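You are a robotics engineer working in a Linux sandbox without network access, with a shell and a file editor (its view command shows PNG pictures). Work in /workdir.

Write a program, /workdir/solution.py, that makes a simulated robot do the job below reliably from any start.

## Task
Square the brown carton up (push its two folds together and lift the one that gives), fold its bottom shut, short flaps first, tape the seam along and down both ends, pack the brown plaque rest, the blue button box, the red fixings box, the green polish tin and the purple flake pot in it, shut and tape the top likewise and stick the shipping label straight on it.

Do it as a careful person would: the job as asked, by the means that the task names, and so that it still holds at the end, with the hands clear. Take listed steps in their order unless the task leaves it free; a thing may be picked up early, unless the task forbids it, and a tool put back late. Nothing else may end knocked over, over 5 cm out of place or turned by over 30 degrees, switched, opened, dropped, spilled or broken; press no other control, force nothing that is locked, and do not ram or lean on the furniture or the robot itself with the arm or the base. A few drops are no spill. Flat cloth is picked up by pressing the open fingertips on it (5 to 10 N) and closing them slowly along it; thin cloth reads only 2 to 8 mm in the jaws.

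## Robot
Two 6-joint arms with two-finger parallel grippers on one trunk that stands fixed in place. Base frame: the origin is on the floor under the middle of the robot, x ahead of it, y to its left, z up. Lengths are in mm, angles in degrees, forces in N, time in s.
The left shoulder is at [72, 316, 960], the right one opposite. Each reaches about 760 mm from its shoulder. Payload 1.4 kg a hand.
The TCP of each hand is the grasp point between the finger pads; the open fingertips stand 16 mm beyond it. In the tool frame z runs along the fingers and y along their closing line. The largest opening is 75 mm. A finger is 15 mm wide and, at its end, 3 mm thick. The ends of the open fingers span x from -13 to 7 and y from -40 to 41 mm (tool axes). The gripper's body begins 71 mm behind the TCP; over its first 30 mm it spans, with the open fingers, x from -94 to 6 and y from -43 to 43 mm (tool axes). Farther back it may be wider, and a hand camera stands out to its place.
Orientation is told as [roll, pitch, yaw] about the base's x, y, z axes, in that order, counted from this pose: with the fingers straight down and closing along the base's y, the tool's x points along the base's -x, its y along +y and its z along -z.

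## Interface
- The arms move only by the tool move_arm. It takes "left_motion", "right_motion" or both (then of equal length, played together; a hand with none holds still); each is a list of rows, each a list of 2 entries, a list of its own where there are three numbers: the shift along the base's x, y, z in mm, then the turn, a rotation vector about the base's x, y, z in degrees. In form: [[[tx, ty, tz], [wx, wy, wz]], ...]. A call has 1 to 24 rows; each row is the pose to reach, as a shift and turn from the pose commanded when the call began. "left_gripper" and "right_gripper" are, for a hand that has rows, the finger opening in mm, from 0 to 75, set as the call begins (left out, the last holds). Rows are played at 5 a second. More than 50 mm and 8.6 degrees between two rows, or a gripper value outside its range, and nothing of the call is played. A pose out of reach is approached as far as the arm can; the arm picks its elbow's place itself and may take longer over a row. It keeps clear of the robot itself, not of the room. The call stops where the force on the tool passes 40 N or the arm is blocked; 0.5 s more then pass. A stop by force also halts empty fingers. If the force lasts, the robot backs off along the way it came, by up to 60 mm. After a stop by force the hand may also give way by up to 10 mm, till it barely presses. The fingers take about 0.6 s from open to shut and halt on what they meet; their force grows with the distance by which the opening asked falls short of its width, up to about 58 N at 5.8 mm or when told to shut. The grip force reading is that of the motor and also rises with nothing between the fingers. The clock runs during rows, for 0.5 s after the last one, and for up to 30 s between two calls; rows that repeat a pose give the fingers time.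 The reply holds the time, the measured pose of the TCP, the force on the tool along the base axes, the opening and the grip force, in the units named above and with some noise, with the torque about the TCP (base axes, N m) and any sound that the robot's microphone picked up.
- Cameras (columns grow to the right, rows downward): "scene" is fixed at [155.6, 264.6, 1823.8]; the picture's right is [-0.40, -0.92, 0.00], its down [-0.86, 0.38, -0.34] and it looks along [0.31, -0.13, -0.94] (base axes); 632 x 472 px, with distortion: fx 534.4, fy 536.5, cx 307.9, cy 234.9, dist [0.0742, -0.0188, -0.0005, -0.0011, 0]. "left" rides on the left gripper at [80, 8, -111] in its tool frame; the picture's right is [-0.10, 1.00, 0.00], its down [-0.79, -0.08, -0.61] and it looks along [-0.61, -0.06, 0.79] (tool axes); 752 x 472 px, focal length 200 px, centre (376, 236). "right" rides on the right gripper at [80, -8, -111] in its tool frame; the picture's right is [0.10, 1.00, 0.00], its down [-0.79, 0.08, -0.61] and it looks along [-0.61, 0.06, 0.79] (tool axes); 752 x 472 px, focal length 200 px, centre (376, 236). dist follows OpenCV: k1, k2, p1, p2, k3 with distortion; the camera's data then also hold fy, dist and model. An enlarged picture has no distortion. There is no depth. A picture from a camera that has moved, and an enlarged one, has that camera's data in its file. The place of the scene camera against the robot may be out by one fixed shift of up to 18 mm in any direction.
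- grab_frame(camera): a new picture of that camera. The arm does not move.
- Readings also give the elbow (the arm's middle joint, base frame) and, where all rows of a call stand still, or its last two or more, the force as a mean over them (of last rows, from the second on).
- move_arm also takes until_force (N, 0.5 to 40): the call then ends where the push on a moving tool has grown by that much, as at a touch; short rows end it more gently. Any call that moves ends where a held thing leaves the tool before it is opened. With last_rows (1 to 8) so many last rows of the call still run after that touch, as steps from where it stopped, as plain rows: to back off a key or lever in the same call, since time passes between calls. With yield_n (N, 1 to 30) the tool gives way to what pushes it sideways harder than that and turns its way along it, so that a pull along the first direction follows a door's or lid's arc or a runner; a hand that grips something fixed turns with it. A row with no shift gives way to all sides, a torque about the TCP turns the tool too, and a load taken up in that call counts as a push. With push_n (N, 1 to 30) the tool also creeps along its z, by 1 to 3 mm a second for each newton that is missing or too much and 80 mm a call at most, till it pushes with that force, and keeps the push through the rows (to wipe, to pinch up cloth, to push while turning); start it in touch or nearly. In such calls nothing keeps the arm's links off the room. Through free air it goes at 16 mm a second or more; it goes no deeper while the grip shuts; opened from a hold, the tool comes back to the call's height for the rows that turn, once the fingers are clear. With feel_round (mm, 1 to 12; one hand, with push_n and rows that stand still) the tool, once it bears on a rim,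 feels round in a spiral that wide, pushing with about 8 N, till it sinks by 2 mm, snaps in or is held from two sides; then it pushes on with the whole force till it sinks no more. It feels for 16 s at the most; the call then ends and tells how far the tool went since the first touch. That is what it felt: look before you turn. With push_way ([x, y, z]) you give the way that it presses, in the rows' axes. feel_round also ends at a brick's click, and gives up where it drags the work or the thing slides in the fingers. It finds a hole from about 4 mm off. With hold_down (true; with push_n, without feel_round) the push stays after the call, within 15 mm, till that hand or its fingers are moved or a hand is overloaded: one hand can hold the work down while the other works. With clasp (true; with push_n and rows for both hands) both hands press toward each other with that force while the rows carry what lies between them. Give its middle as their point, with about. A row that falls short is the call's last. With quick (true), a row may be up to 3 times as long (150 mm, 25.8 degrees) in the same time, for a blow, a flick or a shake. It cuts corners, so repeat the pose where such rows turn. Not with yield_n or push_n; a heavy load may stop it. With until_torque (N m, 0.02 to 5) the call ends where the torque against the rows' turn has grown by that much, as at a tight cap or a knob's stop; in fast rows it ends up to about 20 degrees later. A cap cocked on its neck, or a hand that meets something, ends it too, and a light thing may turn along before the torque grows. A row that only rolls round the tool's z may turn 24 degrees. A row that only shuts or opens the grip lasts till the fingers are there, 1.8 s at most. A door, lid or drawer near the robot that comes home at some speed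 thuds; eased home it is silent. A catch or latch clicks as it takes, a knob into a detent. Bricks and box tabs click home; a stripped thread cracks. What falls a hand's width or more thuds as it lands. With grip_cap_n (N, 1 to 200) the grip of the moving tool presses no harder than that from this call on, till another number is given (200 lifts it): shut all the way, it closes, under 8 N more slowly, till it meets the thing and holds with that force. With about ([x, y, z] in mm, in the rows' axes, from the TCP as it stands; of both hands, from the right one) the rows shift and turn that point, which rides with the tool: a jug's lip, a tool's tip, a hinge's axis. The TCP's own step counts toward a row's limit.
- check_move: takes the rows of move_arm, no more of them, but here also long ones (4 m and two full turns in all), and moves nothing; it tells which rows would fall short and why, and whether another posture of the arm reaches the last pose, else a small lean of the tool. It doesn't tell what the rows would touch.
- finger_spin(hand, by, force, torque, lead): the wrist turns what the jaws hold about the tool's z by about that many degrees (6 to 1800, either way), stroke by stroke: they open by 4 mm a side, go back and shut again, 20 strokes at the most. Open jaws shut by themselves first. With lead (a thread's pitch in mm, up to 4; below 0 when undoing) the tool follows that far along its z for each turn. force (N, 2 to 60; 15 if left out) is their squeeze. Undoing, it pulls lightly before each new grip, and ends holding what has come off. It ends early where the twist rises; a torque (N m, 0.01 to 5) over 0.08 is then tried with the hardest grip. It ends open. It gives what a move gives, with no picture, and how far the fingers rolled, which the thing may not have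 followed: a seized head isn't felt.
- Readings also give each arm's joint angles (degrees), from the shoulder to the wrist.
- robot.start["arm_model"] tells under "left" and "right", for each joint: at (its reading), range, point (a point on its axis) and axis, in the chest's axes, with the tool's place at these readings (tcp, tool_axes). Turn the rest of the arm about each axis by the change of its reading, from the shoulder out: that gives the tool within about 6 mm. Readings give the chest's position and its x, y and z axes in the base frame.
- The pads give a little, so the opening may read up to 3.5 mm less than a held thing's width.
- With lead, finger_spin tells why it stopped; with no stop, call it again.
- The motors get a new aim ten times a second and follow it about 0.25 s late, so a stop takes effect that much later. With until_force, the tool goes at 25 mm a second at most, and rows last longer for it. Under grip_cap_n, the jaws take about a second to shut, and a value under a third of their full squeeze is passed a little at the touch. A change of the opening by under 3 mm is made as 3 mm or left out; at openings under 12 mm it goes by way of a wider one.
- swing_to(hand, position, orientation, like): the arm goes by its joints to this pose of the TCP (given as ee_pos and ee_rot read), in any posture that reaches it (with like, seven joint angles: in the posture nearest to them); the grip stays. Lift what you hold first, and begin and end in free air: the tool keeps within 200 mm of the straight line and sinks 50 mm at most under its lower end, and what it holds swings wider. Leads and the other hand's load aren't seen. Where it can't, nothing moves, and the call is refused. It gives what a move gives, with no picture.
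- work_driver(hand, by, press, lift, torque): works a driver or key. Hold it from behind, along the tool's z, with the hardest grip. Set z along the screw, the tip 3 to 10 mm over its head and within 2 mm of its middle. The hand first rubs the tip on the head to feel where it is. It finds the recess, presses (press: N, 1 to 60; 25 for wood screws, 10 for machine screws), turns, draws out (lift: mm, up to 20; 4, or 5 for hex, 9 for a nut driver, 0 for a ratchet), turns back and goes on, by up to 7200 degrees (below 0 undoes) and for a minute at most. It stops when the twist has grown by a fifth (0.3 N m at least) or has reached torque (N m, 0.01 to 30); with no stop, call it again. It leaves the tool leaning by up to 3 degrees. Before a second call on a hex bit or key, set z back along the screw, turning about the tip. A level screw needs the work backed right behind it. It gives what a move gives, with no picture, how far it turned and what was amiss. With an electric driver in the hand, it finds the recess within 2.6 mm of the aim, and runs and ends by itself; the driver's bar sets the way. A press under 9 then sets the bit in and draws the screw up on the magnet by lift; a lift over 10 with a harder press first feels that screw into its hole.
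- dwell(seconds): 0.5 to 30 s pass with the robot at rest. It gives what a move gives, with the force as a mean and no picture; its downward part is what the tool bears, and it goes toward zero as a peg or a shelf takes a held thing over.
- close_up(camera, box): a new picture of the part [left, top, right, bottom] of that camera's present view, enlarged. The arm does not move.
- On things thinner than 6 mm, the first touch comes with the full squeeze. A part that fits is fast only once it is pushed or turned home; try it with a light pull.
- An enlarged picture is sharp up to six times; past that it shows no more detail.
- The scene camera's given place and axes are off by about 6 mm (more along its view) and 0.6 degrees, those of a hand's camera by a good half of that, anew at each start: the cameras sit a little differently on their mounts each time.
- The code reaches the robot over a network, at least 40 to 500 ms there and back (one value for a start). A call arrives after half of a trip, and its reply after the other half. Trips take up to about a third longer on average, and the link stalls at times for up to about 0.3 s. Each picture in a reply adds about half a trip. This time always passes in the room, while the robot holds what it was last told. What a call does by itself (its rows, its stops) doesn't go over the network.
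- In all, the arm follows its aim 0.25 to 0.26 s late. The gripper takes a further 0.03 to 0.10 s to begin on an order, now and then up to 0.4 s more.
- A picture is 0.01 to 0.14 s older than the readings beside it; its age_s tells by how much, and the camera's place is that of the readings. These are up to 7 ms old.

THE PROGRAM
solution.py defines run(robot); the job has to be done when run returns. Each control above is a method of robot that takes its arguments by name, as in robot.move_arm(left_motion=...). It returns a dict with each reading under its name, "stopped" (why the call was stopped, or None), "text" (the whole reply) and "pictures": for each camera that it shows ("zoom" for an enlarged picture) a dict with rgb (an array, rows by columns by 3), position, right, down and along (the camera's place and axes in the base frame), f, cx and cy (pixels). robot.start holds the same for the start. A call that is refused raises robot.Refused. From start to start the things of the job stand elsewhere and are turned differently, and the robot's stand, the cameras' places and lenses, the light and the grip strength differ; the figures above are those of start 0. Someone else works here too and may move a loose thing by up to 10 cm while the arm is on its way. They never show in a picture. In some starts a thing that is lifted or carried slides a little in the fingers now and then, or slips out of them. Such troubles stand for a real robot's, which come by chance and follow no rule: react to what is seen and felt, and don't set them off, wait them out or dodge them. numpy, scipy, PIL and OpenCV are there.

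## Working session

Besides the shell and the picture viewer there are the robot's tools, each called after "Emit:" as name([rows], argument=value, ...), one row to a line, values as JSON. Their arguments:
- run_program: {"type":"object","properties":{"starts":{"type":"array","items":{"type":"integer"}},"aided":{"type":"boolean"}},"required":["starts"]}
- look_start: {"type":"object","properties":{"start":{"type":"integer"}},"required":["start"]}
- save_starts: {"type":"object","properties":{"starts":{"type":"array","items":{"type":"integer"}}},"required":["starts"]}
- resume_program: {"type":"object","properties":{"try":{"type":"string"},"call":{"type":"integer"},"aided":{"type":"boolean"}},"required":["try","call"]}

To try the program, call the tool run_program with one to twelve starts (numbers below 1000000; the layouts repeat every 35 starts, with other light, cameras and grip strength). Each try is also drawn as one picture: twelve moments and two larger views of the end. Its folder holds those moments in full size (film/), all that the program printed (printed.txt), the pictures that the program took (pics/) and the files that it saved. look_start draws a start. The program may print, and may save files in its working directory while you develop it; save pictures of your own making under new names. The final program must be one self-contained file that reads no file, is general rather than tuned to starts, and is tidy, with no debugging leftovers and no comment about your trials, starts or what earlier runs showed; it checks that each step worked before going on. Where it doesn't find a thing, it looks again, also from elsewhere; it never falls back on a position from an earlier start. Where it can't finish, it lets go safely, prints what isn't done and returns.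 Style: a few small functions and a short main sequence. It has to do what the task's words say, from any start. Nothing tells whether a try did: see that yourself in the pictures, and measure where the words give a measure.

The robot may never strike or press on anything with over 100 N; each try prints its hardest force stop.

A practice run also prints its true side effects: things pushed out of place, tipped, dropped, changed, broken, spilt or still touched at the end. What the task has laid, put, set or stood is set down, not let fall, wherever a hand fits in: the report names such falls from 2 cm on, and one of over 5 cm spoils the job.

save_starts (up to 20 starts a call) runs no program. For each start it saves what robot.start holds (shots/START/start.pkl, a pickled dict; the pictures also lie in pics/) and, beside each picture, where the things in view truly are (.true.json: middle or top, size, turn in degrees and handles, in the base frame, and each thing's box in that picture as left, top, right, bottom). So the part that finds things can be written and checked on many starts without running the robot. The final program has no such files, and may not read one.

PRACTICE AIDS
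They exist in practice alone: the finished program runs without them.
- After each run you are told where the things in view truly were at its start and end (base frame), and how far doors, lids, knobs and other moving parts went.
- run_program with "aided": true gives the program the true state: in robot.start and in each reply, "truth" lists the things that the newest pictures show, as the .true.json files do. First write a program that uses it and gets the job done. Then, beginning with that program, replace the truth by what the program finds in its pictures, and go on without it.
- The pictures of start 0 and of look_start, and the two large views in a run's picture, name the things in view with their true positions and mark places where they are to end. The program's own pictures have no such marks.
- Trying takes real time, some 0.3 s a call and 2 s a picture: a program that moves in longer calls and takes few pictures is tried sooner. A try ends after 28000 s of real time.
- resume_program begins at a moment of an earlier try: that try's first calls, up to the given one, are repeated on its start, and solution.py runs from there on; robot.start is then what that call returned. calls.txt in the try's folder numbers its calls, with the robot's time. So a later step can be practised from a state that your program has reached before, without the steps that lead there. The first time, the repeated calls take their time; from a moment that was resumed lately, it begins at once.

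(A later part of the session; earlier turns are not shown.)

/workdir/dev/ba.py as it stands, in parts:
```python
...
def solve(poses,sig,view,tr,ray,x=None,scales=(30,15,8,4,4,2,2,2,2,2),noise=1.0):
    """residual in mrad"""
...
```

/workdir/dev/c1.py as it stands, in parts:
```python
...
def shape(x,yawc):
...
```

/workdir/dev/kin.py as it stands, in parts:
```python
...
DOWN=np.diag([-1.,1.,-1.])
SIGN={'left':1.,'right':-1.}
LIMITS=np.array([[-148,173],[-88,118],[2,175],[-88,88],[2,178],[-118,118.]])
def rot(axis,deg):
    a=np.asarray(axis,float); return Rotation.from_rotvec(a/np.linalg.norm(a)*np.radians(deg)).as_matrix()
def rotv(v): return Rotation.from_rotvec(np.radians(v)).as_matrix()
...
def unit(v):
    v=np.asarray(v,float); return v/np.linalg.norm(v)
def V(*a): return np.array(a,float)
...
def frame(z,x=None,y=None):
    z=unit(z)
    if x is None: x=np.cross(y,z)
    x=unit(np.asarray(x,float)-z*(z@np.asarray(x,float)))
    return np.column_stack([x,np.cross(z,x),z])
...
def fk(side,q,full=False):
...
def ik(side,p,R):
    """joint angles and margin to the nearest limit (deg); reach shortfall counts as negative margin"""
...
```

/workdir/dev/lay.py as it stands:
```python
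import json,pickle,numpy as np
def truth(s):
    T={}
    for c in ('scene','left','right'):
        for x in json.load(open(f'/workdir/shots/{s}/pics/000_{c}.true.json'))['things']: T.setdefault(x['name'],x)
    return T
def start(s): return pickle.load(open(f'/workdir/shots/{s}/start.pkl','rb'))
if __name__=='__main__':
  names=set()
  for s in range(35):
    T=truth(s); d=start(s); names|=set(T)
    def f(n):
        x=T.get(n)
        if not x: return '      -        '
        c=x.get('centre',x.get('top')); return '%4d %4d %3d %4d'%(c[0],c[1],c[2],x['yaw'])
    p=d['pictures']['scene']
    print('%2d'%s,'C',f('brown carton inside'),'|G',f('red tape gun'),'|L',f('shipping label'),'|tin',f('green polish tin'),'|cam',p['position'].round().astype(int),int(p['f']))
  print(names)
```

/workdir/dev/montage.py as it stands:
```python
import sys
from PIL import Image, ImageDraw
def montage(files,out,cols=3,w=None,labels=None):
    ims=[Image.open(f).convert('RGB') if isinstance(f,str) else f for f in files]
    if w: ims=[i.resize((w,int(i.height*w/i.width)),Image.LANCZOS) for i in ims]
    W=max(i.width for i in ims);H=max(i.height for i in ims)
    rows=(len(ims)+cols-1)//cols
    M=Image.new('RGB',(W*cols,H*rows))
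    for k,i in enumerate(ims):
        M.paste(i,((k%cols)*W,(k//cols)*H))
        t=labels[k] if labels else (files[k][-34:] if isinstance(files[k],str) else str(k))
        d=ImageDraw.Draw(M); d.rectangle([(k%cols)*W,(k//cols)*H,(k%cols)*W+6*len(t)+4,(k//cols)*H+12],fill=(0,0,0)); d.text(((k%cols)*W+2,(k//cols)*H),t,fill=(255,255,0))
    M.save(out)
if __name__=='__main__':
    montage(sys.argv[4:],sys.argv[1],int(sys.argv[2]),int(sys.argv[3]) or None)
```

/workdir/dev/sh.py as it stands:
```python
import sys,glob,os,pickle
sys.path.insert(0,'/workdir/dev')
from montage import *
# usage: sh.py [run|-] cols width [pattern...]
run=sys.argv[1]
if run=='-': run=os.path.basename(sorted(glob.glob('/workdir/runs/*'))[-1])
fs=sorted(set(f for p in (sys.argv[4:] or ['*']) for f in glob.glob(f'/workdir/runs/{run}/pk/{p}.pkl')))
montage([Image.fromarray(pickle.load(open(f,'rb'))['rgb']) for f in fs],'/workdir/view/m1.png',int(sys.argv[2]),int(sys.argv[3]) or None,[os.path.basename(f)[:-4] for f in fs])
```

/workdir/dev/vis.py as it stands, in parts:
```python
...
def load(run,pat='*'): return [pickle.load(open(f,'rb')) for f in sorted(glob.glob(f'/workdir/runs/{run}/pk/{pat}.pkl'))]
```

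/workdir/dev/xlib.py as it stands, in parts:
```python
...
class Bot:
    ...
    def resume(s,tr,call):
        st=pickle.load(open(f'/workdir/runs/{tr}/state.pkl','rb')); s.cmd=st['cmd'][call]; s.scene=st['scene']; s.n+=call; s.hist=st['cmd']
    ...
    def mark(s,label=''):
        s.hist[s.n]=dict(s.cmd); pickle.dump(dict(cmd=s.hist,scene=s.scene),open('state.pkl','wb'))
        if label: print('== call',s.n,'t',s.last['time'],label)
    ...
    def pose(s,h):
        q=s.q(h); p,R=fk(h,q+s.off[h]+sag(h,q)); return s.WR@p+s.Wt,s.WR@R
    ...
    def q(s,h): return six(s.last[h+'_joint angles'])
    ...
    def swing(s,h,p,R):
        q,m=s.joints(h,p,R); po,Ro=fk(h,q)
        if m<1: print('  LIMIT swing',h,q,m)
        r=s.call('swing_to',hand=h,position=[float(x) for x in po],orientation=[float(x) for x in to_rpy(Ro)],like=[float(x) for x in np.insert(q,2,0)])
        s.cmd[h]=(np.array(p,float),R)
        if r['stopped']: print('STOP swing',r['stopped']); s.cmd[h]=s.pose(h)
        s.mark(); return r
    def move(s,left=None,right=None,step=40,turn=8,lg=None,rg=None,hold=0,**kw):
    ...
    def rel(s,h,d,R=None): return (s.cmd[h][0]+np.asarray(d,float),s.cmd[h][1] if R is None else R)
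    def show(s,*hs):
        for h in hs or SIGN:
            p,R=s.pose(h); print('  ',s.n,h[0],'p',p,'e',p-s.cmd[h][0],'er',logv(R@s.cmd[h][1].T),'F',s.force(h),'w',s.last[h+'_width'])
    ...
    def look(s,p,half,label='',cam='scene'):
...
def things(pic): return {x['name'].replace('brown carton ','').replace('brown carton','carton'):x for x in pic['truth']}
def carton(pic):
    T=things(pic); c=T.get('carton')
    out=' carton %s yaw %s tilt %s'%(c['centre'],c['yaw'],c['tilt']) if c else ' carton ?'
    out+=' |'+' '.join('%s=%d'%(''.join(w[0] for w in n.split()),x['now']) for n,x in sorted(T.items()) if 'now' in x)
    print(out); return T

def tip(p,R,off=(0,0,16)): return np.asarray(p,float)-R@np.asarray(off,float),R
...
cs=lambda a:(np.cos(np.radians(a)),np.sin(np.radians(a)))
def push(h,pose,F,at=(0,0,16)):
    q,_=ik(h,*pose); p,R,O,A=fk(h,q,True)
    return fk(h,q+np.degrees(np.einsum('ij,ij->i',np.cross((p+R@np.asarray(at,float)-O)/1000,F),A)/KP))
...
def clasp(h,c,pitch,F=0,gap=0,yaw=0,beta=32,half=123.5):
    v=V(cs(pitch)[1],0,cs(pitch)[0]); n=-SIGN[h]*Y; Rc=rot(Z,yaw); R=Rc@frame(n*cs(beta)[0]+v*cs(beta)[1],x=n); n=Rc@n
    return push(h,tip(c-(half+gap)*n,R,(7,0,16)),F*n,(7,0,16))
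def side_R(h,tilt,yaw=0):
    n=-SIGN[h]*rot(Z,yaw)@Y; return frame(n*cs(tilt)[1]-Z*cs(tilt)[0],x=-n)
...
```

View /workdir/view/m1.png

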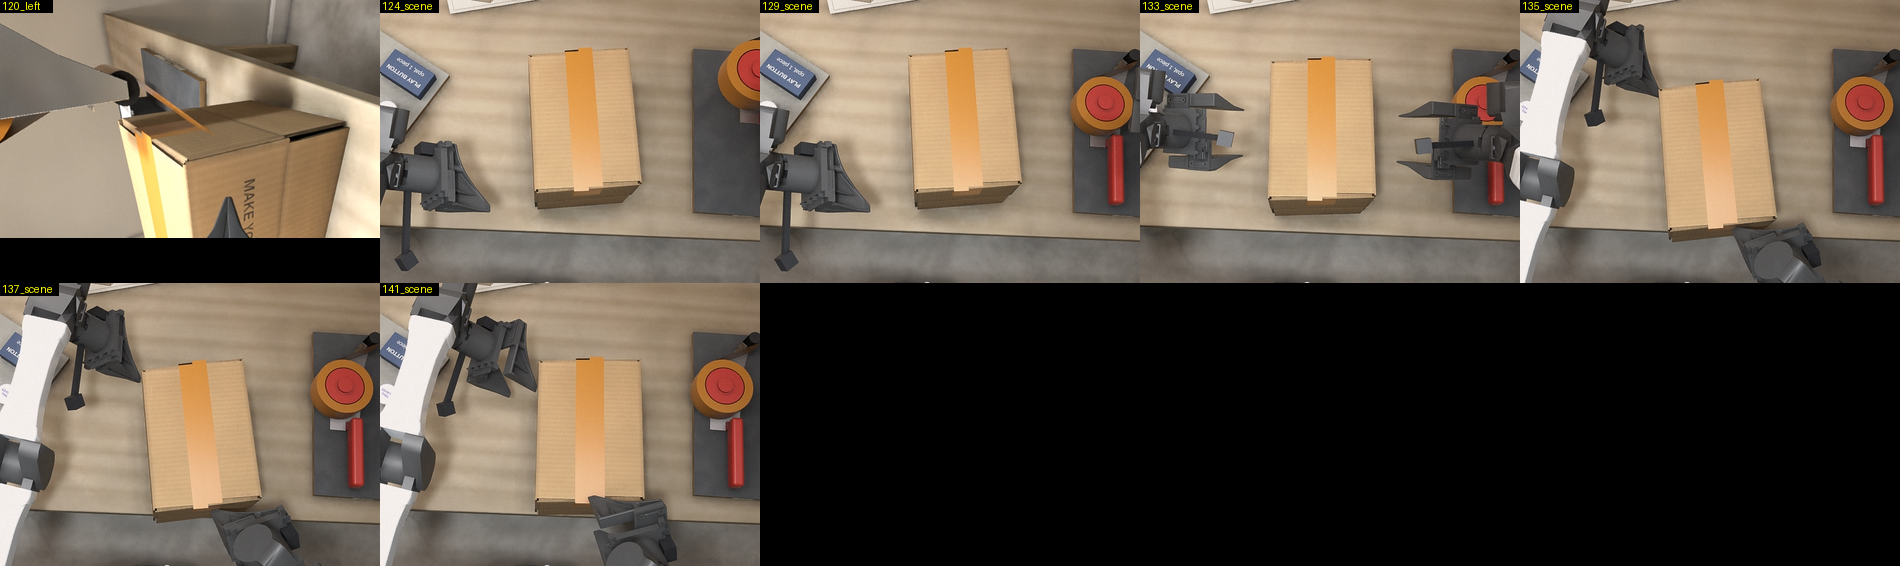

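```bash
cd /workdir
cd dev; cat > t10.py <<'E'
from xlib import *
from lay import *
def marg(q): return min((q-LIMITS[:,0]).min(),(LIMITS[:,1]-q).min(),(q[2]-42))
for s in range(35):
    T=truth(s); L=T.get('shipping label'); G=T.get('red tape gun'); B=T.get('packing board'); O=T.get('order board')
    if not L: print(s,'-'); continue
    c=V(*L['centre']); Rl=rot(Z,L['yaw']+90); out=[]
    for sg in (1,-1):
        best=0
        for t in range(0,95,5):
            R=Rl@frame(X*cs(t)[1]-Z*cs(t)[0],x=sg*Y); q=ik('right',*tip(c-Rl@X*42,R))[0]
            if marg(q)>6: best=t
        out.append(best)
    f=lambda x:(x['centre'][:2],x['yaw']) if x else None
    print(s,c[:2],L['yaw'],out,'gun',f(G),'board',f(B),'order',f(O))
E
python t10.py; python - <<'E'
import json
d=json.load(open('/workdir/shots/29/pics/000_scene.true.json'))
print([k for k in d]); print([t for t in d['things'] if 'label' in t['name'] or 'gun' in t['name'] or 'plaque' in t['name']]); print({k:v for k,v in d.items() if k!='things'})
E
```

```text
0 [ 465. -407.] -88.0 [70, 65] gun ([502.0, -248.0], 2.0) board None order None
1 [ 461. -527.] -91.0 [80, 70] gun None board None order ([528.0, 377.0], -20.0)
2 [ 303. -522.] -93.0 [85, 0] gun None board None order ([433.0, 376.0], -26.0)
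3 [ 311. -512.] -90.0 [80, 0] gun ([354.0, -354.0], 0.0) board ([356.0, -439.0], -90.0) order None
4 [ 456. -414.] -88.0 [70, 65] gun ([494.0, -255.0], 2.0) board None order None
5 [ 301. -495.] -92.0 [80, 0] gun None board None order None
6 [ 494. -530.] -92.0 [80, 70] gun ([544.0, -374.0], -2.0) board ([542.0, -460.0], -92.0) order ([569.0, 391.0], 43.0)
7 [ 414. -420.] -84.0 [75, 5] gun ([440.0, -259.0], 6.0) board ([451.0, -343.0], -84.0) order None
8 [ 517. -437.] -90.0 [75, 70] gun None board None order None
9 [ 456. -497.] -86.0 [80, 70] gun ([488.0, -337.0], 4.0) board None order None
10 [ 445. -387.] -95.0 [65, 55] gun None board None order None
11 [ 566. -460.] -87.0 [80, 75] gun ([601.0, -300.0], 3.0) board ([607.0, -385.0], -87.0) order None
12 [ 407. -517.] -90.0 [80, 0] gun None board None order None
13 [ 406. -495.] -89.0 [75, 0] gun ([448.0, -337.0], 1.0) board ([450.0, -423.0], -89.0) order None
14 [ 353. -535.] -94.0 [80, 0] gun None board None order None
15 [ 294. -481.] -89.0 [80, 0] gun None board None order None
16 [ 344. -437.] -91.0 [75, 5] gun None board None order None
17 [ 449. -467.] -93.0 [70, 65] gun None board None order None
18 [ 402. -403.] -93.0 [60, 45] gun ([453.0, -248.0], -3.0) board None order None
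19 [ 355. -525.] -88.0 [80, 0] gun None board None order ([427.0, 347.0], 33.0)
20 [ 405. -478.] -94.0 [70, 55] gun ([459.0, -324.0], -4.0) board ([455.0, -409.0], -94.0) order None
21 [ 395. -423.] -94.0 [65, 45] gun None board None order None
22 [ 396. -411.] -93.0 [60, 45] gun ([449.0, -257.0], -3.0) board None order ([456.0, 428.0], -121.0)
23 [ 446. -436.] -91.0 [70, 65] gun None board None order None
24 [ 466. -518.] -89.0 [80, 70] gun None board None order None
25 [ 357. -417.] -90.0 [60, 35] gun None board None order ([527.0, 462.0], 61.0)
26 [ 463. -402.] -89.0 [70, 65] gun None board None order None
27 [ 507. -417.] -90.0 [70, 65] gun None board None order None
28 [ 449. -473.] -88.0 [75, 65] gun None board None order None
29 [ 463. -480.] -92.0 [75, 65] gun ([511.0, -325.0], -2.0) board ([510.0, -410.0], -92.0) order ([522.0, 392.0], 58.0)
30 [ 393. -410.] -91.0 [65, 45] gun ([439.0, -253.0], -1.0) board ([439.0, -338.0], -91.0) order None
31 [ 358. -429.] -88.0 [75, 5] gun None board None order None
32 [ 457. -417.] -90.0 [70, 65] gun ([500.0, -260.0], 0.0) board ([502.0, -345.0], -90.0) order ([527.0, 468.0], 34.0)
33 [ 354. -387.] -86.0 [55, 35] gun None board None order ([463.0, 492.0], -54.0)
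34 [ 460. -412.] -85.0 [70, 65] gun None board None order ([499.0, 424.0], 124.0)
['time_s', 'things']
[{'name': 'brown plaque rest', 'centre': [417.0, 469.0, 767.0], 'size': [130.0, 42.0, 24.0], 'yaw': 58.0, 'tilt': 0, 'foot_top_z': [755.0, 779.0], 'box': [103, 237, 160, 283]}, {'name': 'shipping label', 'centre': [463.0, -480.0, 830.0], 'size': [76.0, 114.0, 0.0], 'yaw': -92.0, 'tilt': 0, 'foot_top_z': [829.0, 831.0], 'box': [522, 225, 558, 254]}, {'name': 'label feeder', 'centre': [489.0, -481.0, 792.0], 'size': [120.0, 118.0, 75.0], 'yaw': -92.0, 'tilt': 0, 'foot_top_z': [755.0, 830.0], 'box': [500, 214, 568, 267]}, {'name': 'red tape gun', 'centre': [511.0, -325.0, 784.0], 'size': [307.0, 125.0, 58.0], 'yaw': -2.0, 'tilt': 0, 'foot_top_z': [755.0, 813.0], 'handles': [[417.0, -339.0, 784.0]], 'box': [434, 171, 492, 298]}]
{'time_s': 0.0}
```

```bash
cd /workdir; cat > solution.py <<'E'
import sys; sys.path.insert(0,'/workdir/dev')
from xlib import *
def run(robot):
    b=Bot(robot,29); b.resume('040_start29',129)
    c=V(463,-480,830); Rl=rot(Z,-2); R=Rl@frame(X*cs(58)[1]-Z*cs(58)[0],x=Y)
    def see():
        p,Q=b.pose('right'); T=things(b.look(p+V(35,0,-15),60,cam='right')); x=T.get('shipping label'); b.show('right'); print(x and (x['centre'],x['yaw'],x['tilt'],x['size']))
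    P=lambda x,z=0: tip(c+Rl@V(x,0,z),R)
    b.swing('right',*P(-90,60)); b.move(right=P(-75),rg=24,hold=2); see()
    b.move(right=P(-41),step=10,hold=2); see(); b.mark('at label')
    b.move(rg=0,hold=5); see(); b.mark('pinched')
    for x,z in ((-41,15),(-38,35),(-30,60),(-40,100),(-60,130)):
        b.move(right=P(x,z),step=6); see()
    b.look(b.pose('right')[0],150)
E
```

```text
(no output)
```

Emit:
resume_program(try="040_start29", call=129, aided=true)

```text
start 29: the program ran to its end; ended at 279 s after 18 calls; force stops 0; side effects: pk label is still touched; picture: runs/041_start29/film.png
truly, at the start (base frame, mm): brown carton middle [428.0, 80.0, 742.0], turned -85.0 degrees; brown plaque rest middle [417.0, 469.0, 767.0], turned 58.0 degrees; brown carton inside top [383.0, 76.0, 828.0], turned -85.0 degrees; blue button box middle [598.0, 305.0, 769.0], turned 58.0 degrees; red fixings box middle [570.0, 422.0, 770.0], turned 58.0 degrees; green polish tin middle [460.0, 396.0, 766.0], turned 58.0 degrees; purple flake pot middle [512.0, 334.0, 774.0], turned 58.0 degrees; shipping label middle [463.0, -480.0, 830.0], turned -92.0 degrees; label feeder middle [489.0, -481.0, 792.0], turned -92.0 degrees; packing board middle [510.0, -410.0, 747.0], turned -92.0 degrees; red tape gun middle [511.0, -325.0, 784.0], turned -2.0 degrees; brown carton right bottom flap middle [357.0, -133.0, 745.0], turned to -0.0 degrees (shut 90.0, open 0.0); brown carton back bottom flap middle [350.0, -98.0, 752.0], turned to 0.0 degrees (shut 90.0, open 0.0); brown carton right wall middle [447.0, -125.0, 745.0], turned to 2.0 degrees (shut 90.0, open 0.0); brown carton back wall middle [444.0, -89.0, 752.0], turned to 178.0 degrees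 (shut 90.0, open 0.0); order board middle [522.0, 392.0, 747.0], turned 58.0 degrees
truly, at the end (base frame, mm): brown carton middle [481.0, -124.0, 876.0], turned 5.0 degrees; brown plaque rest middle [417.0, 469.0, 767.0], turned 58.0 degrees; brown carton inside top [474.0, -38.0, 921.0], turned 5.0 degrees; blue button box middle [598.0, 305.0, 769.0], turned 58.0 degrees; red fixings box middle [570.0, 422.0, 770.0], turned 58.0 degrees; green polish tin middle [460.0, 396.0, 766.0], turned 58.0 degrees; purple flake pot middle [512.0, 334.0, 774.0], turned 58.0 degrees; shipping label middle [433.0, -481.0, 929.0], turned -93.0 degrees; brown carton back wall middle [461.0, 48.0, 876.0], turned to 87.9 degrees (shut 90.0, open 0.0); brown carton left bottom flap middle [392.0, -43.0, 923.0], turned to 90.0 degrees (shut 90.0, open 0.0); brown carton left wall middle [350.0, -48.0, 876.0], turned to 92.1 degrees (shut 90.0, open 0.0); brown carton back bottom flap middle [464.0, 5.0, 927.0], turned to 90.3 degrees (shut 90.0, open 0.0); label feeder middle [489.0, -481.0, 792.0], turned -92.0 degrees; brown carton back top flap middle [461.0, 47.0, 783.0], turned to 1.3 degrees (shut 90.0, open 0.0); brown carton left top flap middle [350.0, -48.0, 787.0], turned to 0.3 degrees (shut 90.0, open 0.0); packing board middle [510.0, -410.0, 747.0], turned -92.0 degrees
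truly, parts that move: brown carton right bottom flap turns from 90 (shut) to 0 (open) degrees: -0 at the start, -0 to 90 on the way, 90 at the end; brown carton back bottom flap turns from 90 (shut) to 0 (open) degrees: 0 at the start, 0 to 90.3 on the way, 90.3 at the end; brown carton right wall turns from 90 (shut) to 0 (open) degrees: 2 at the start, 2 to 92.1 on the way, 92.1 at the end; brown carton back wall turns from 90 (shut) to 0 (open) degrees: 178 at the start, 87.9 to 178 on the way, 87.9 at the end; brown carton left bottom flap turns from 90 (shut) to 0 (open) degrees: 90 at the start, 90 to 90 on the way, 90 at the end; brown carton front bottom flap turns from 90 (shut) to 0 (open) degrees: 90.3 at the start, 90.2 to 90.3 on the way, 90.2 at the end; brown carton left wall turns from 90 (shut) to 0 (open) degrees: 92 at the start, 92 to 92.1 on the way, 92.1 at the end; brown carton back top flap turns from 90 (shut) to 0 (open) degrees: 1.3 at the start, 1.3 to 1.3 on the way, 1.3 at the end
```

```bash
cd /workdir; ./L; python dev/sh.py - 3 600
```

```text
/workdir/runs/041_start29
   132 r p [ 374.9 -472.8  837.8] e [ 0.4  4.1 -0.7] er [ 0.2 -0.   0.5] F [-0.3  0.2  1.4] w 23.8
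([463.0, -480.0, 830.0], -92.0, 0, [76.0, 114.0, 0.0])
   134 r p [ 407.1 -478.3  839.1] e [-1.4 -0.2  0.6] er [ 0.1 -0.1  0.4] F [-0.1  0.5  1.3] w 23.8
([463.0, -480.0, 830.0], -92.0, 0, [76.0, 114.0, 0.0])
== call 134 t 265.5 at label
   136 r p [ 410.2 -478.7  846.9] e [ 1.7 -0.6  8.4] er [ 0.2 -2.1  1.1] F [-5.6  0.2  6.5] w 0.4
([465.0, -481.0, 839.0], -92.0, 0, [76.0, 114.0, 0.0])
== call 136 t 268.0 pinched
   138 r p [ 409.8 -478.9  854. ] e [ 1.4 -0.8  0.5] er [-0.1 -0.9  0.2] F [ 1.1 -0.5 -2.6] w 0.4
([464.0, -481.0, 842.0], -93.0, 6, [76.0, 114.0, 0.0])
   140 r p [ 412.3 -477.6  873.4] e [ 0.8  0.6 -0.1] er [-0.1 -0.8  0.4] F [-1.6  0.1 -2.6] w 0.4
([464.0, -480.0, 851.0], -92.0, 22, [76.0, 114.0, 0.0])
   142 r p [ 420.3 -477.6  898.3] e [ 0.8  0.8 -0.2] er [-0.4 -0.6  0.7] F [ 1.1 -0.1 -2.2] w 0.4
([466.0, -480.0, 864.0], -92.0, 39, [76.0, 114.0, 0.0])
   144 r p [ 410.7 -479.5  937.2] e [ 1.3 -1.4 -1.3] er [-0.1 -0.2 -0.6] F [ 0.4  0.4 -2. ] w 0.4
([453.0, -480.0, 899.0], -93.0, 44, [76.0, 114.0, 0.0])
   146 r p [ 391.2 -480.2  967.7] e [ 1.7 -2.8 -0.8] er [-0.2 -0.1 -0.8] F [ 0.2  1.4 -1.7] w 0.4
([433.0, -481.0, 929.0], -93.0, 44, [76.0, 114.0, 0.0])
09:57:14
```

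View /workdir/view/m1.png

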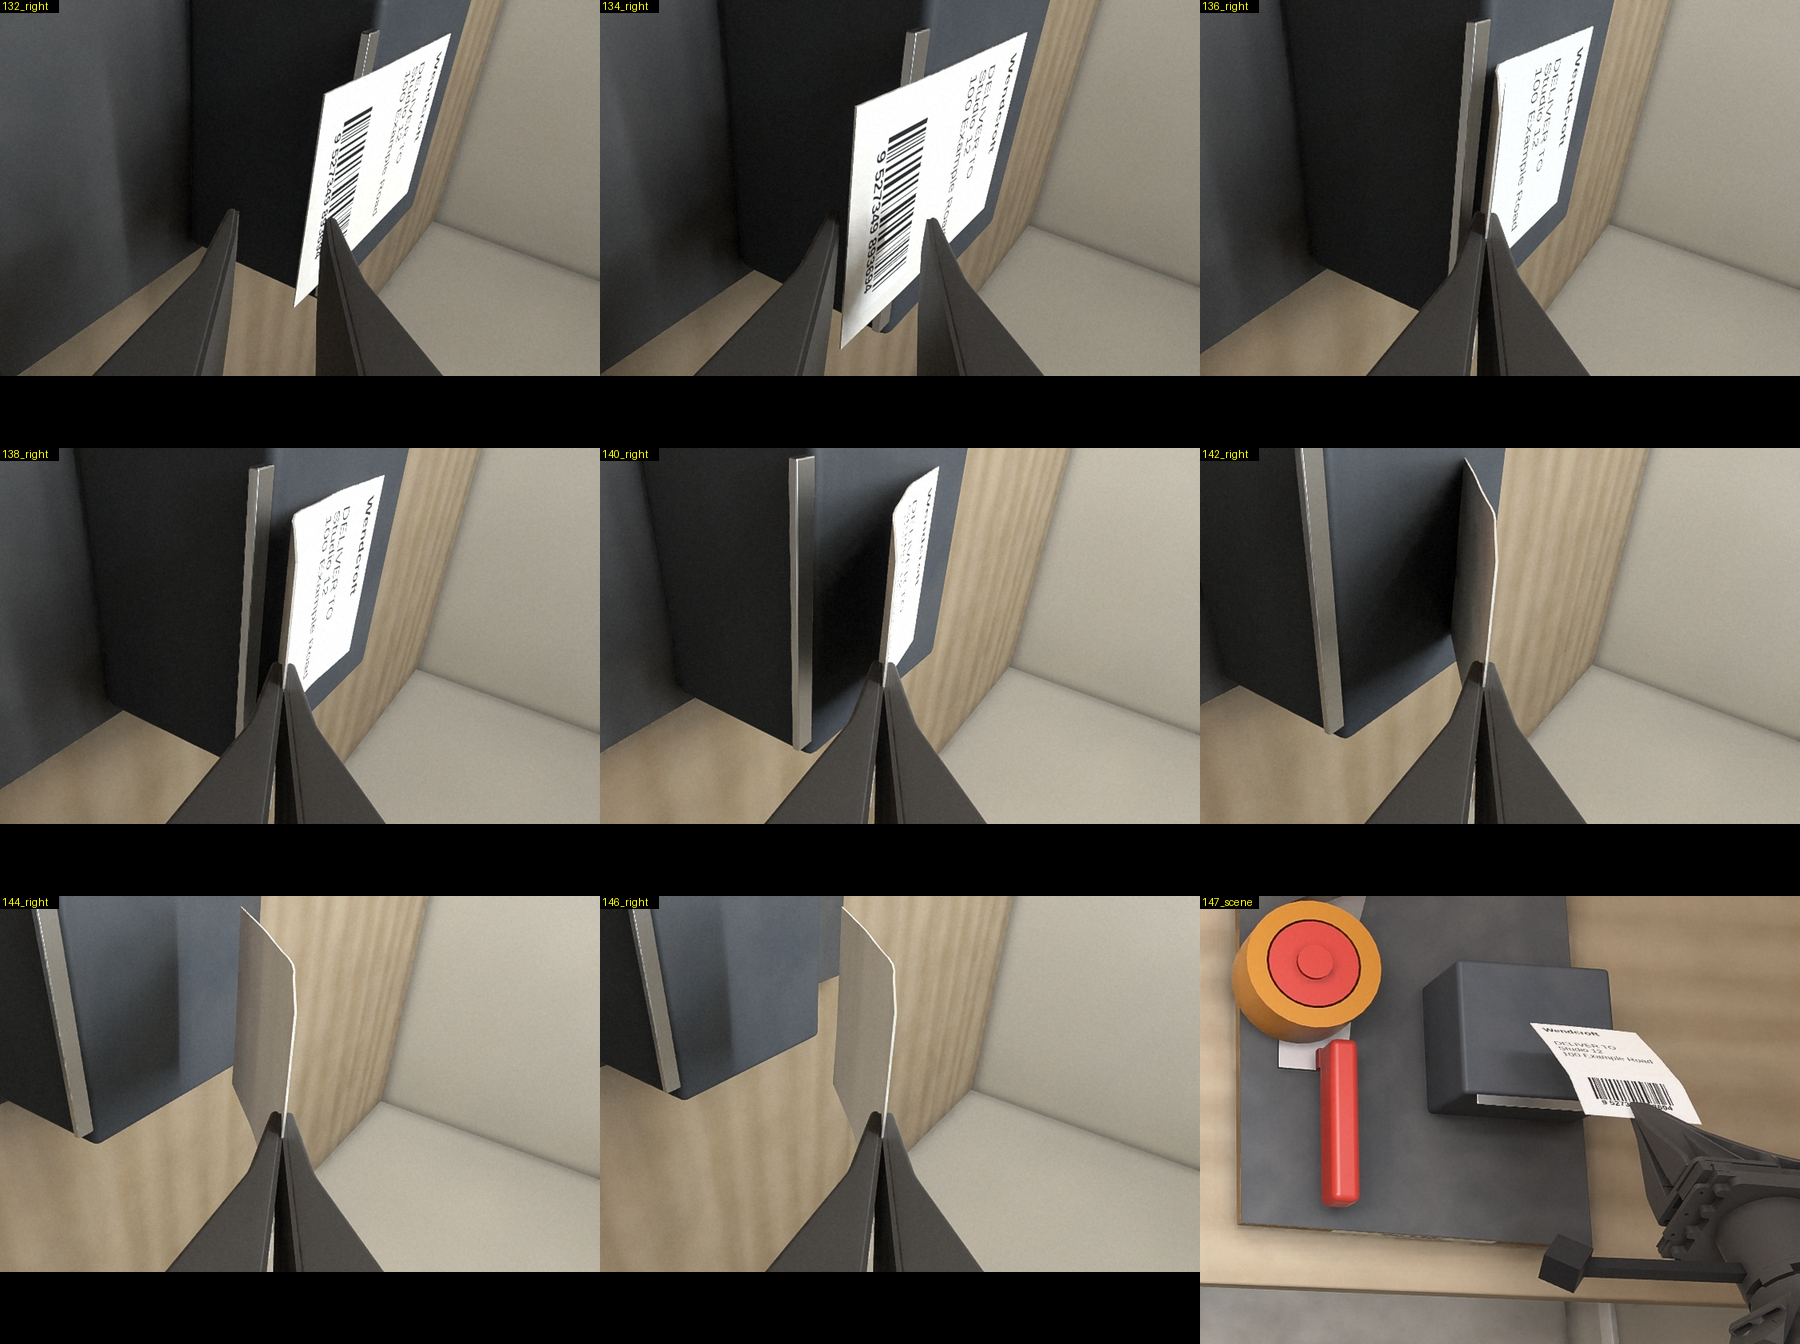

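```bash
cd /workdir; cat > solution.py <<'E'
import sys; sys.path.insert(0,'/workdir/dev')
from xlib import *
def run(robot):
    b=Bot(robot,29); b.resume('041_start29',146)
    Rc=rot(Z,5); c=V(471,-38,929)+Rc@V(0,-43,0); R=lambda t: Rc@frame(X*cs(t)[1]-Z*cs(t)[0],x=Y)
    def see():
        T=things(b.look(c,70,cam='left')); x=T.get('shipping label'); b.show(); print(x and (Rc.T@(x['centre']-c),x['yaw'],x['tilt'],x['size']))
    P=lambda x,z,t=65: tip(c+Rc@V(x,0,z),R(t))
    RL=Rc@rot(X,-50)@DOWN; Lf=lambda x,z,F=0,y=0: push('left',tip(c+Rc@V(x,y,z),RL),-F*Z)
    b.look(V(760,0,850),170)
    b.move(right=b.rel('right',V(0,0,60)),left=Lf(40,60,0,80)); b.move(right=P(-35,90),hold=2); see(); b.mark('over')
    for x,z in ((-33,65),(-33,45),(-37,25),(-41,10)):
        b.move(right=P(x,z),step=6); see()
    b.move(left=[Lf(20,30),Lf(20,3,6)],step=15,hold=2); see(); b.mark('pressed')
    b.move(right=P(-41,14),rg=12,hold=3); see()
    b.move(right=P(-75,20),step=6); see()
    b.move(right=P(-120,60)); see()
    for x in (-5,-28,-48,45): b.move(left=[b.rel('left',25*Z),Lf(x,20),Lf(x,3,6)],step=15,hold=1)
    b.move(left=[b.rel('left',25*Z),Lf(40,60,0,80)]); see(); b.look(c,150)
E
```

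```text
(no output)
```

Emit:
resume_program(try="041_start29", call=146, aided=true)

```text
start 29: the program ran to its end; ended at 315 s after 27 calls; force stops 0; side effects: none; picture: runs/042_start29/film.png
truly, at the start (base frame, mm): brown carton middle [428.0, 80.0, 742.0], turned -85.0 degrees; brown plaque rest middle [417.0, 469.0, 767.0], turned 58.0 degrees; brown carton inside top [383.0, 76.0, 828.0], turned -85.0 degrees; blue button box middle [598.0, 305.0, 769.0], turned 58.0 degrees; red fixings box middle [570.0, 422.0, 770.0], turned 58.0 degrees; green polish tin middle [460.0, 396.0, 766.0], turned 58.0 degrees; purple flake pot middle [512.0, 334.0, 774.0], turned 58.0 degrees; shipping label middle [463.0, -480.0, 830.0], turned -92.0 degrees; label feeder middle [489.0, -481.0, 792.0], turned -92.0 degrees; packing board middle [510.0, -410.0, 747.0], turned -92.0 degrees; red tape gun middle [511.0, -325.0, 784.0], turned -2.0 degrees; brown carton right bottom flap middle [357.0, -133.0, 745.0], turned to -0.0 degrees (shut 90.0, open 0.0); brown carton back bottom flap middle [350.0, -98.0, 752.0], turned to 0.0 degrees (shut 90.0, open 0.0); brown carton right wall middle [447.0, -125.0, 745.0], turned to 2.0 degrees (shut 90.0, open 0.0); brown carton back wall middle [444.0, -89.0, 752.0], turned to 178.0 degrees (shut 90.0, open 0.0); order board middle [522.0, 392.0, 747.0], turned 58.0 degrees
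truly, at the end (base frame, mm): brown carton middle [479.0, -125.0, 876.0], turned 4.0 degrees; brown plaque rest middle [417.0, 469.0, 767.0], turned 58.0 degrees; brown carton inside top [473.0, -38.0, 921.0], turned 4.0 degrees; blue button box middle [598.0, 305.0, 769.0], turned 58.0 degrees; red fixings box middle [570.0, 422.0, 770.0], turned 58.0 degrees; green polish tin middle [460.0, 396.0, 766.0], turned 58.0 degrees; purple flake pot middle [512.0, 334.0, 774.0], turned 58.0 degrees; shipping label middle [471.0, -81.0, 929.0], turned -86.0 degrees; brown carton back bottom flap middle [463.0, 5.0, 927.0], turned to 90.1 degrees (shut 90.0, open 0.0); brown carton right bottom flap middle [548.0, -34.0, 923.0], turned to 89.9 degrees (shut 90.0, open 0.0); brown carton left bottom flap middle [391.0, -43.0, 923.0], turned to 89.9 degrees (shut 90.0, open 0.0); brown carton front bottom flap middle [476.0, -82.0, 927.0], turned to 90.2 degrees (shut 90.0, open 0.0); brown carton left wall middle [348.0, -47.0, 876.0], turned to 92.1 degrees (shut 90.0, open 0.0); brown carton back wall middle [460.0, 48.0, 876.0], turned to 87.9 degrees (shut 90.0, open 0.0); brown carton right wall middle [591.0, -29.0, 876.0], turned to 92.1 degrees (shut 90.0, open 0.0); brown carton left top flap middle [348.0, -47.0, 787.0], turned to 0.3 degrees (shut 90.0, open 0.0)
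truly, parts that move: brown carton right bottom flap turns from 90 (shut) to 0 (open) degrees: -0 at the start, -0 to 90 on the way, 89.9 at the end; brown carton back bottom flap turns from 90 (shut) to 0 (open) degrees: 0 at the start, 0 to 90.3 on the way, 90.1 at the end; brown carton right wall turns from 90 (shut) to 0 (open) degrees: 2 at the start, 2 to 92.1 on the way, 92.1 at the end; brown carton back wall turns from 90 (shut) to 0 (open) degrees: 178 at the start, 87.9 to 178 on the way, 87.9 at the end; brown carton left bottom flap turns from 90 (shut) to 0 (open) degrees: 90 at the start, 89.9 to 90 on the way, 89.9 at the end; brown carton left wall turns from 90 (shut) to 0 (open) degrees: 92.1 at the start, 92.1 to 92.1 on the way, 92.1 at the end; brown carton back top flap turns from 90 (shut) to 0 (open) degrees: 1.3 at the start, 1.3 to 1.3 on the way, 1.3 at the end; brown carton left top flap turns from 90 (shut) to 0 (open) degrees: 0.3 at the start, 0.3 to 0.3 on the way, 0.3 at the end
```

```bash
cd /workdir; ./L; python dev/sh.py - 4 480
```

```text
/workdir/runs/042_start29
   150 l p [506.3  13.3 999.2] e [-0.3 -1.2 -0. ] er [-0.6 -1.  -0.7] F [-3.2  1.8 -1.3] w 0.0
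   150 r p [ 422.1  -84.6 1020. ] e [-3.3  0.6 -5.7] er [-0.8  1.   0.9] F [-1.4 -1.6 -0.8] w 0.4
(array([-8.6,  1.6, 59. ]), -85.0, 39, [76.0, 114.0, 0.0])
== call 150 t 284.5 over
   152 l p [506.   13.4 999.2] e [-0.6 -1.1 -0.1] er [-0.6 -0.9 -0.7] F [-3.4  2.3 -1. ] w 0.0
   152 r p [424.5 -83.6 997.1] e [-2.9  1.4 -3.6] er [-0.8  0.9  0.7] F [0.5 1.1 1.2] w 0.4
(array([-5.6,  2.3, 36. ]), -85.0, 39, [76.0, 114.0, 0.0])
   154 l p [506.   13.4 999.2] e [-0.6 -1.1 -0.1] er [-0.6 -0.9 -0.7] F [-3.6  1.1 -0.3] w 0.0
   154 r p [425.4 -82.9 979.9] e [-2.   2.  -0.9] er [-0.7  0.9  0.7] F [-0.3  0.4  2.6] w 0.4
(array([ 0.5,  2.8, 26. ]), -85.0, 30, [76.0, 114.0, 0.0])
   156 l p [506.2  13.4 999.7] e [-0.3 -1.2  0.4] er [-0.6 -1.  -0.7] F [-3.   0.8 -0.7] w 0.0
   156 r p [421.8 -85.5 957.9] e [-1.6 -0.2 -2.9] er [-0.7  0.9  0.7] F [0.4 0.7 1.4] w 0.4
(array([ 1.3,  0.7, 15. ]), -85.0, 15, [76.0, 114.0, 0.0])
   158 l p [506.2  13.4 999.7] e [-0.3 -1.2  0.4] er [-0.6 -1.  -0.7] F [-3.1  0.6 -0.8] w 0.0
   158 r p [418.4 -85.2 944.8] e [-1.1  0.5 -1. ] er [-0.6  0.6  0.5] F [0.6 0.  1.3] w 0.4
(array([-1.8, -0. ,  8. ]), -85.0, 2, [76.0, 114.0, 0.0])
   160 l p [490.7 -70.1 936. ] e [  0.6 -10.5  21.9] er [-5.4 -0.7 -1.6] F [-0.3  0.5  8.8] w 0.0
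   160 r p [418.2 -84.5 944.6] e [-1.2  1.2 -1.2] er [-0.1  0.5  0.4] F [ 1.2 -0.8  0.6] w 0.4
(array([-1.8, -0. ,  8. ]), -86.0, 0, [76.0, 114.0, 0.0])
== call 160 t 295.5 pressed
   162 l p [490.8 -70.3 936.4] e [  0.7 -10.8  22.2] er [-5.5 -0.7 -1.7] F [-0.4  0.8 10.6] w 0.0
   162 r p [419.2 -84.5 948.3] e [-0.3  1.2 -1.5] er [-0.  -0.1 -0. ] F [ 0.7 -1.  -2.4] w 12.2
(array([-1.8, -0. ,  7. ]), -86.0, 0, [76.0, 114.0, 0.0])
   164 l p [490.8 -70.3 936.4] e [  0.7 -10.8  22.3] er [-5.5 -0.7 -1.6] F [0.2 0.6 9.9] w 0.0
   164 r p [386.7 -85.8 957.8] e [1.1 2.9 2. ] er [ 0.2 -0.4  0.6] F [2.7 0.4 0.1] w 12.2
(array([-2.8,  0.1,  0. ]), -86.0, 0, [76.0, 114.0, 0.0])
   166 l p [491.1 -70.5 936.5] e [  1.  -11.   22.4] er [-5.6 -0.7 -1.6] F [ 0.9  0.9 10.4] w 0.0
   166 r p [ 339.9  -86.7 1001.1] e [-0.9  5.9  5.4] er [ 1.3 -1.1  1.2] F [-0.1 -1.1 -1.4] w 12.2
(array([-2.8,  0.1,  0. ]), -86.0, 0, [76.0, 114.0, 0.0])
  LIMIT left (array([26.2, 56.5, 40.8, 47.4, 49.1, 44. ]), np.float64(0.8496198194924034))
  LIMIT left (array([26.2, 58.3, 39.9, 50.7, 51.6, 43.2]), np.float64(-0.07964315972066771))
   172 l p [512.4  15.1 996.9] e [ 5.9  0.6 -2.3] er [ 0.5 -0.3  1. ] F [ 4.8 -1.5  1.2] w 0.0
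   172 r p [338.  -90.5 996.3] e [-2.7  2.1  0.6] er [ 0.2 -0.   0.6] F [ 0.8  1.7 -1.5] w 12.2
(array([-3.7,  0.2,  0. ]), -86.0, 0, [76.0, 114.0, 0.0])
09:59:15
```

View /workdir/view/m1.png

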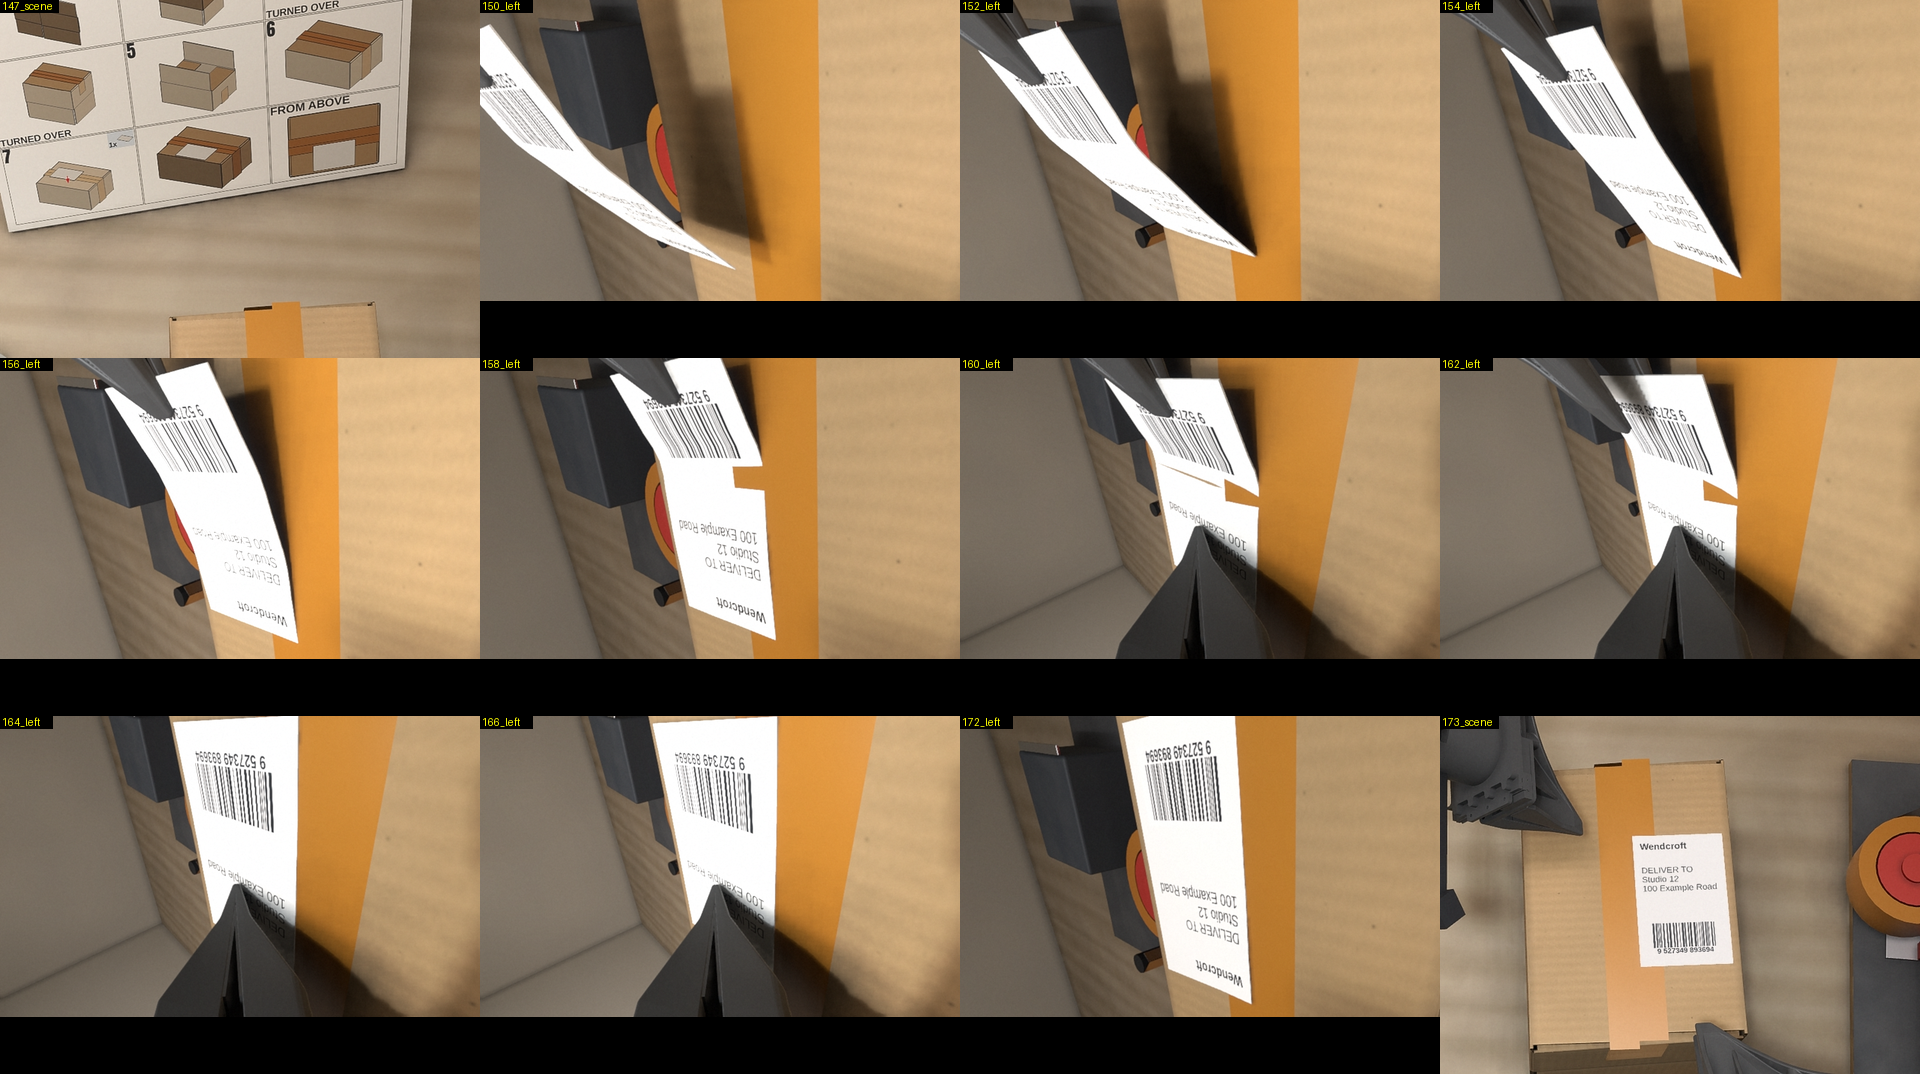

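```bash
cd /workdir
cd dev; cat > design.py <<'E'
from ba import *
rng=np.random.default_rng(0)
HAND=np.array([(7,40,16),(7,-40,16),(-95,43,-52),(-95,-43,-52),(-95,43,-88),(-95,-43,-88),(101,20,-110),(101,-20,-110),(101,0,-138),(-44,90,-166),(-44,-90,-166)],float)
def pts():
    P=[np.c_[rng.uniform(380,620,40),rng.uniform(300,520,40),np.full(40,770)],np.c_[rng.uniform(380,500,40),rng.uniform(-150,50,40),np.full(40,753)],np.c_[rng.uniform(350,520,25),rng.uniform(-500,-300,25),np.full(25,815)]]
    s=rng.uniform(0,280,100); P.append(np.c_[660+s*.53,rng.uniform(-150,250,100),740+s]); N=np.r_[np.tile(Z,(105,1)),np.tile(unit([-1,0,.53]),(100,1))]
    return np.concatenate(P),N
P,N=pts()
def cam(h,q,y):
    g=SIGN[h]; p,R=fk(h,q+y[:6]); M=frame([-.607,-.06*g,.79],x=[-.1*g,.995,0]); return p+R@(V(80,8*g,-111)+y[9:12]),R@rotv(y[6:9])@M
def info(h,q):
    def f(y,P=P):
        t,R=cam(h,q,y); d=(P-t)@R; return d/np.linalg.norm(d,axis=1,keepdims=True)
    y=np.zeros(12); d=f(y); t,R=cam(h,q,y); dist=np.linalg.norm(P-t,axis=1); co=((t-P)*N).sum(1)/dist
    vis=(d[:,2]>0)&(abs(d[:,0])<1.8*d[:,2])&(d[:,1]>-1.15*d[:,2])&(d[:,1]<.15*d[:,2])&(200/dist/d[:,2]**1.5*co>.28)
    J=np.zeros((len(P),3,24+3*len(P))); o=0 if h=='left' else 12
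    for k in range(12): J[:,:,o+k]=(f(np.eye(12)[k]*.01)-d)*100
    for i in range(len(P)): J[i,:,24+3*i:27+3*i]=(np.eye(3)-np.outer(d[i],d[i]))@R.T/dist[i]
    J=J[vis].reshape(-1,J.shape[2])/.004
    H=J.T@J; B=H[:,o:o+6]; H=H-B@np.linalg.solve(H[o:o+6,o:o+6]+np.eye(6)/.1**2,B.T)
    return H,vis.sum()
C=[]
while len(C)<260:
    q=V(rng.uniform(-25,50),rng.uniform(-30,45),rng.uniform(55,140),rng.uniform(-60,82),rng.uniform(35,145),rng.uniform(-105,105)).round(-0)//5*5
    p,R=fk('left',q); W=p+HAND@R.T
    if W[:,2].min()<875 or W[:,0].max()>560 or W[:,0].min()<170 or W[:,1].min()<40 or W[:,1].max()>600: continue
    a,n=info('left',q); b,m=info('right',q)
    if min(n,m)>30: C.append((q,(a+b).astype(np.float32),n,m))
import xlib
work=[xlib.tip(V(430,y,z),R) for y,z in((120,760),(100,950)) for R in(xlib.side_R('left',60),rot(X,-28)@DOWN,xlib.clasp('left',V(430,0,900),165,beta=55)[1])]+[xlib.tip(V(540,400,760),rot(Y,-25)@rot(Z,a)@DOWN) for a in(-70,0,70)]
G=[]
for h,o in(('left',0),('right',12)):
    for w in work:
        q=ik('left',*w)[0]; p=fk(h,q)[0]; g=np.zeros((3,24+3*len(P)))
        for k in range(6): g[:,o+k]=(fk(h,q+np.eye(6)[k]*.01)[0]-p)*100
        near=np.argsort(np.linalg.norm(P-p,axis=1))[:20]
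        for i in near: g[:,24+3*i:27+3*i]=-np.eye(3)/20
        G.append(g)
G=np.concatenate(G); H0=np.diag(1/np.array(([2,.3,.3,3,3,3]+[.3]*3+[3]*3)*2+[50]*3*len(P))**2)
import scipy.linalg as sl
def cost(H): return np.sqrt((G*sl.cho_solve(sl.cho_factor(H+np.eye(len(H))*1e-4),G.T).T).sum()/len(G)*3)
S=[]
for k in range(9):
    H=H0+sum(C[i][1] for i in S); c=[cost(H+x[1]) for x in C]; S.append(int(np.argmin(c))); q=C[S[-1]][0]; print(q,C[S[-1]][2:],min(c),cam('left',q,np.zeros(12))[0],cam('left',q,np.zeros(12))[1][:,2],flush=True)
E
time python design.py
```

```text
[ 5. 20. 75. 75. 70. 35.] (np.int64(130), np.int64(145)) 8.786303104811859 [ 325.1  196.9 1125.8] [ 0.7 -0.  -0.7]
[ -5. -20. 135.   5.  95. -70.] (np.int64(74), np.int64(39)) 4.54858914073503 [ 310.7  446.  1069.4] [ 0.8 -0.4 -0.3]
[ 20. -15. 130.  15. 105.  15.] (np.int64(152), np.int64(137)) 2.9415090056432764 [266.6 215.  986.6] [ 1. -0. -0.]
[ 20.  -5. 135.   5.  60. -60.] (np.int64(91), np.int64(105)) 2.2080435207994107 [374.7 258.7 947. ] [ 0.1 -1.  -0.1]
[-25.  25.  85.  75.  45.  50.] (np.int64(150), np.int64(135)) 1.7264028661976643 [ 368.5  330.6 1130. ] [ 0.4 -0.1 -0.9]
[20. 35. 75. 70. 90. 40.] (np.int64(66), np.int64(61)) 1.5319935520877412 [ 337.5  120.7 1019.6] [ 0.6  0.2 -0.8]
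[ 10. -20.  90.  40.  50.  85.] (np.int64(124), np.int64(131)) 1.3884056904553546 [ 203.1  143.1 1317.8] [ 0.9 -0.2 -0.2]
[-20.  25.  95.  40.  45. -55.] (np.int64(32), np.int64(36)) 1.2666138909047948 [402.4 462.9 929.8] [ 0.6 -0.8 -0.1]
[ 25.  15.  80.  70. 135. -95.] (np.int64(84), np.int64(44)) 1.1682070604326071 [ 441.8  260.9 1232.9] [ 0.2  0.1 -1. ]/workdir/dev/design.py:15: RuntimeWarning: invalid value encountered in power
  vis=(d[:,2]>0)&(abs(d[:,0])<1.8*d[:,2])&(d[:,1]>-1.15*d[:,2])&(d[:,1]<.15*d[:,2])&(200/dist/d[:,2]**1.5*co>.28)

real	0m30.749s
user	0m52.057s
sys	0m8.495s
```

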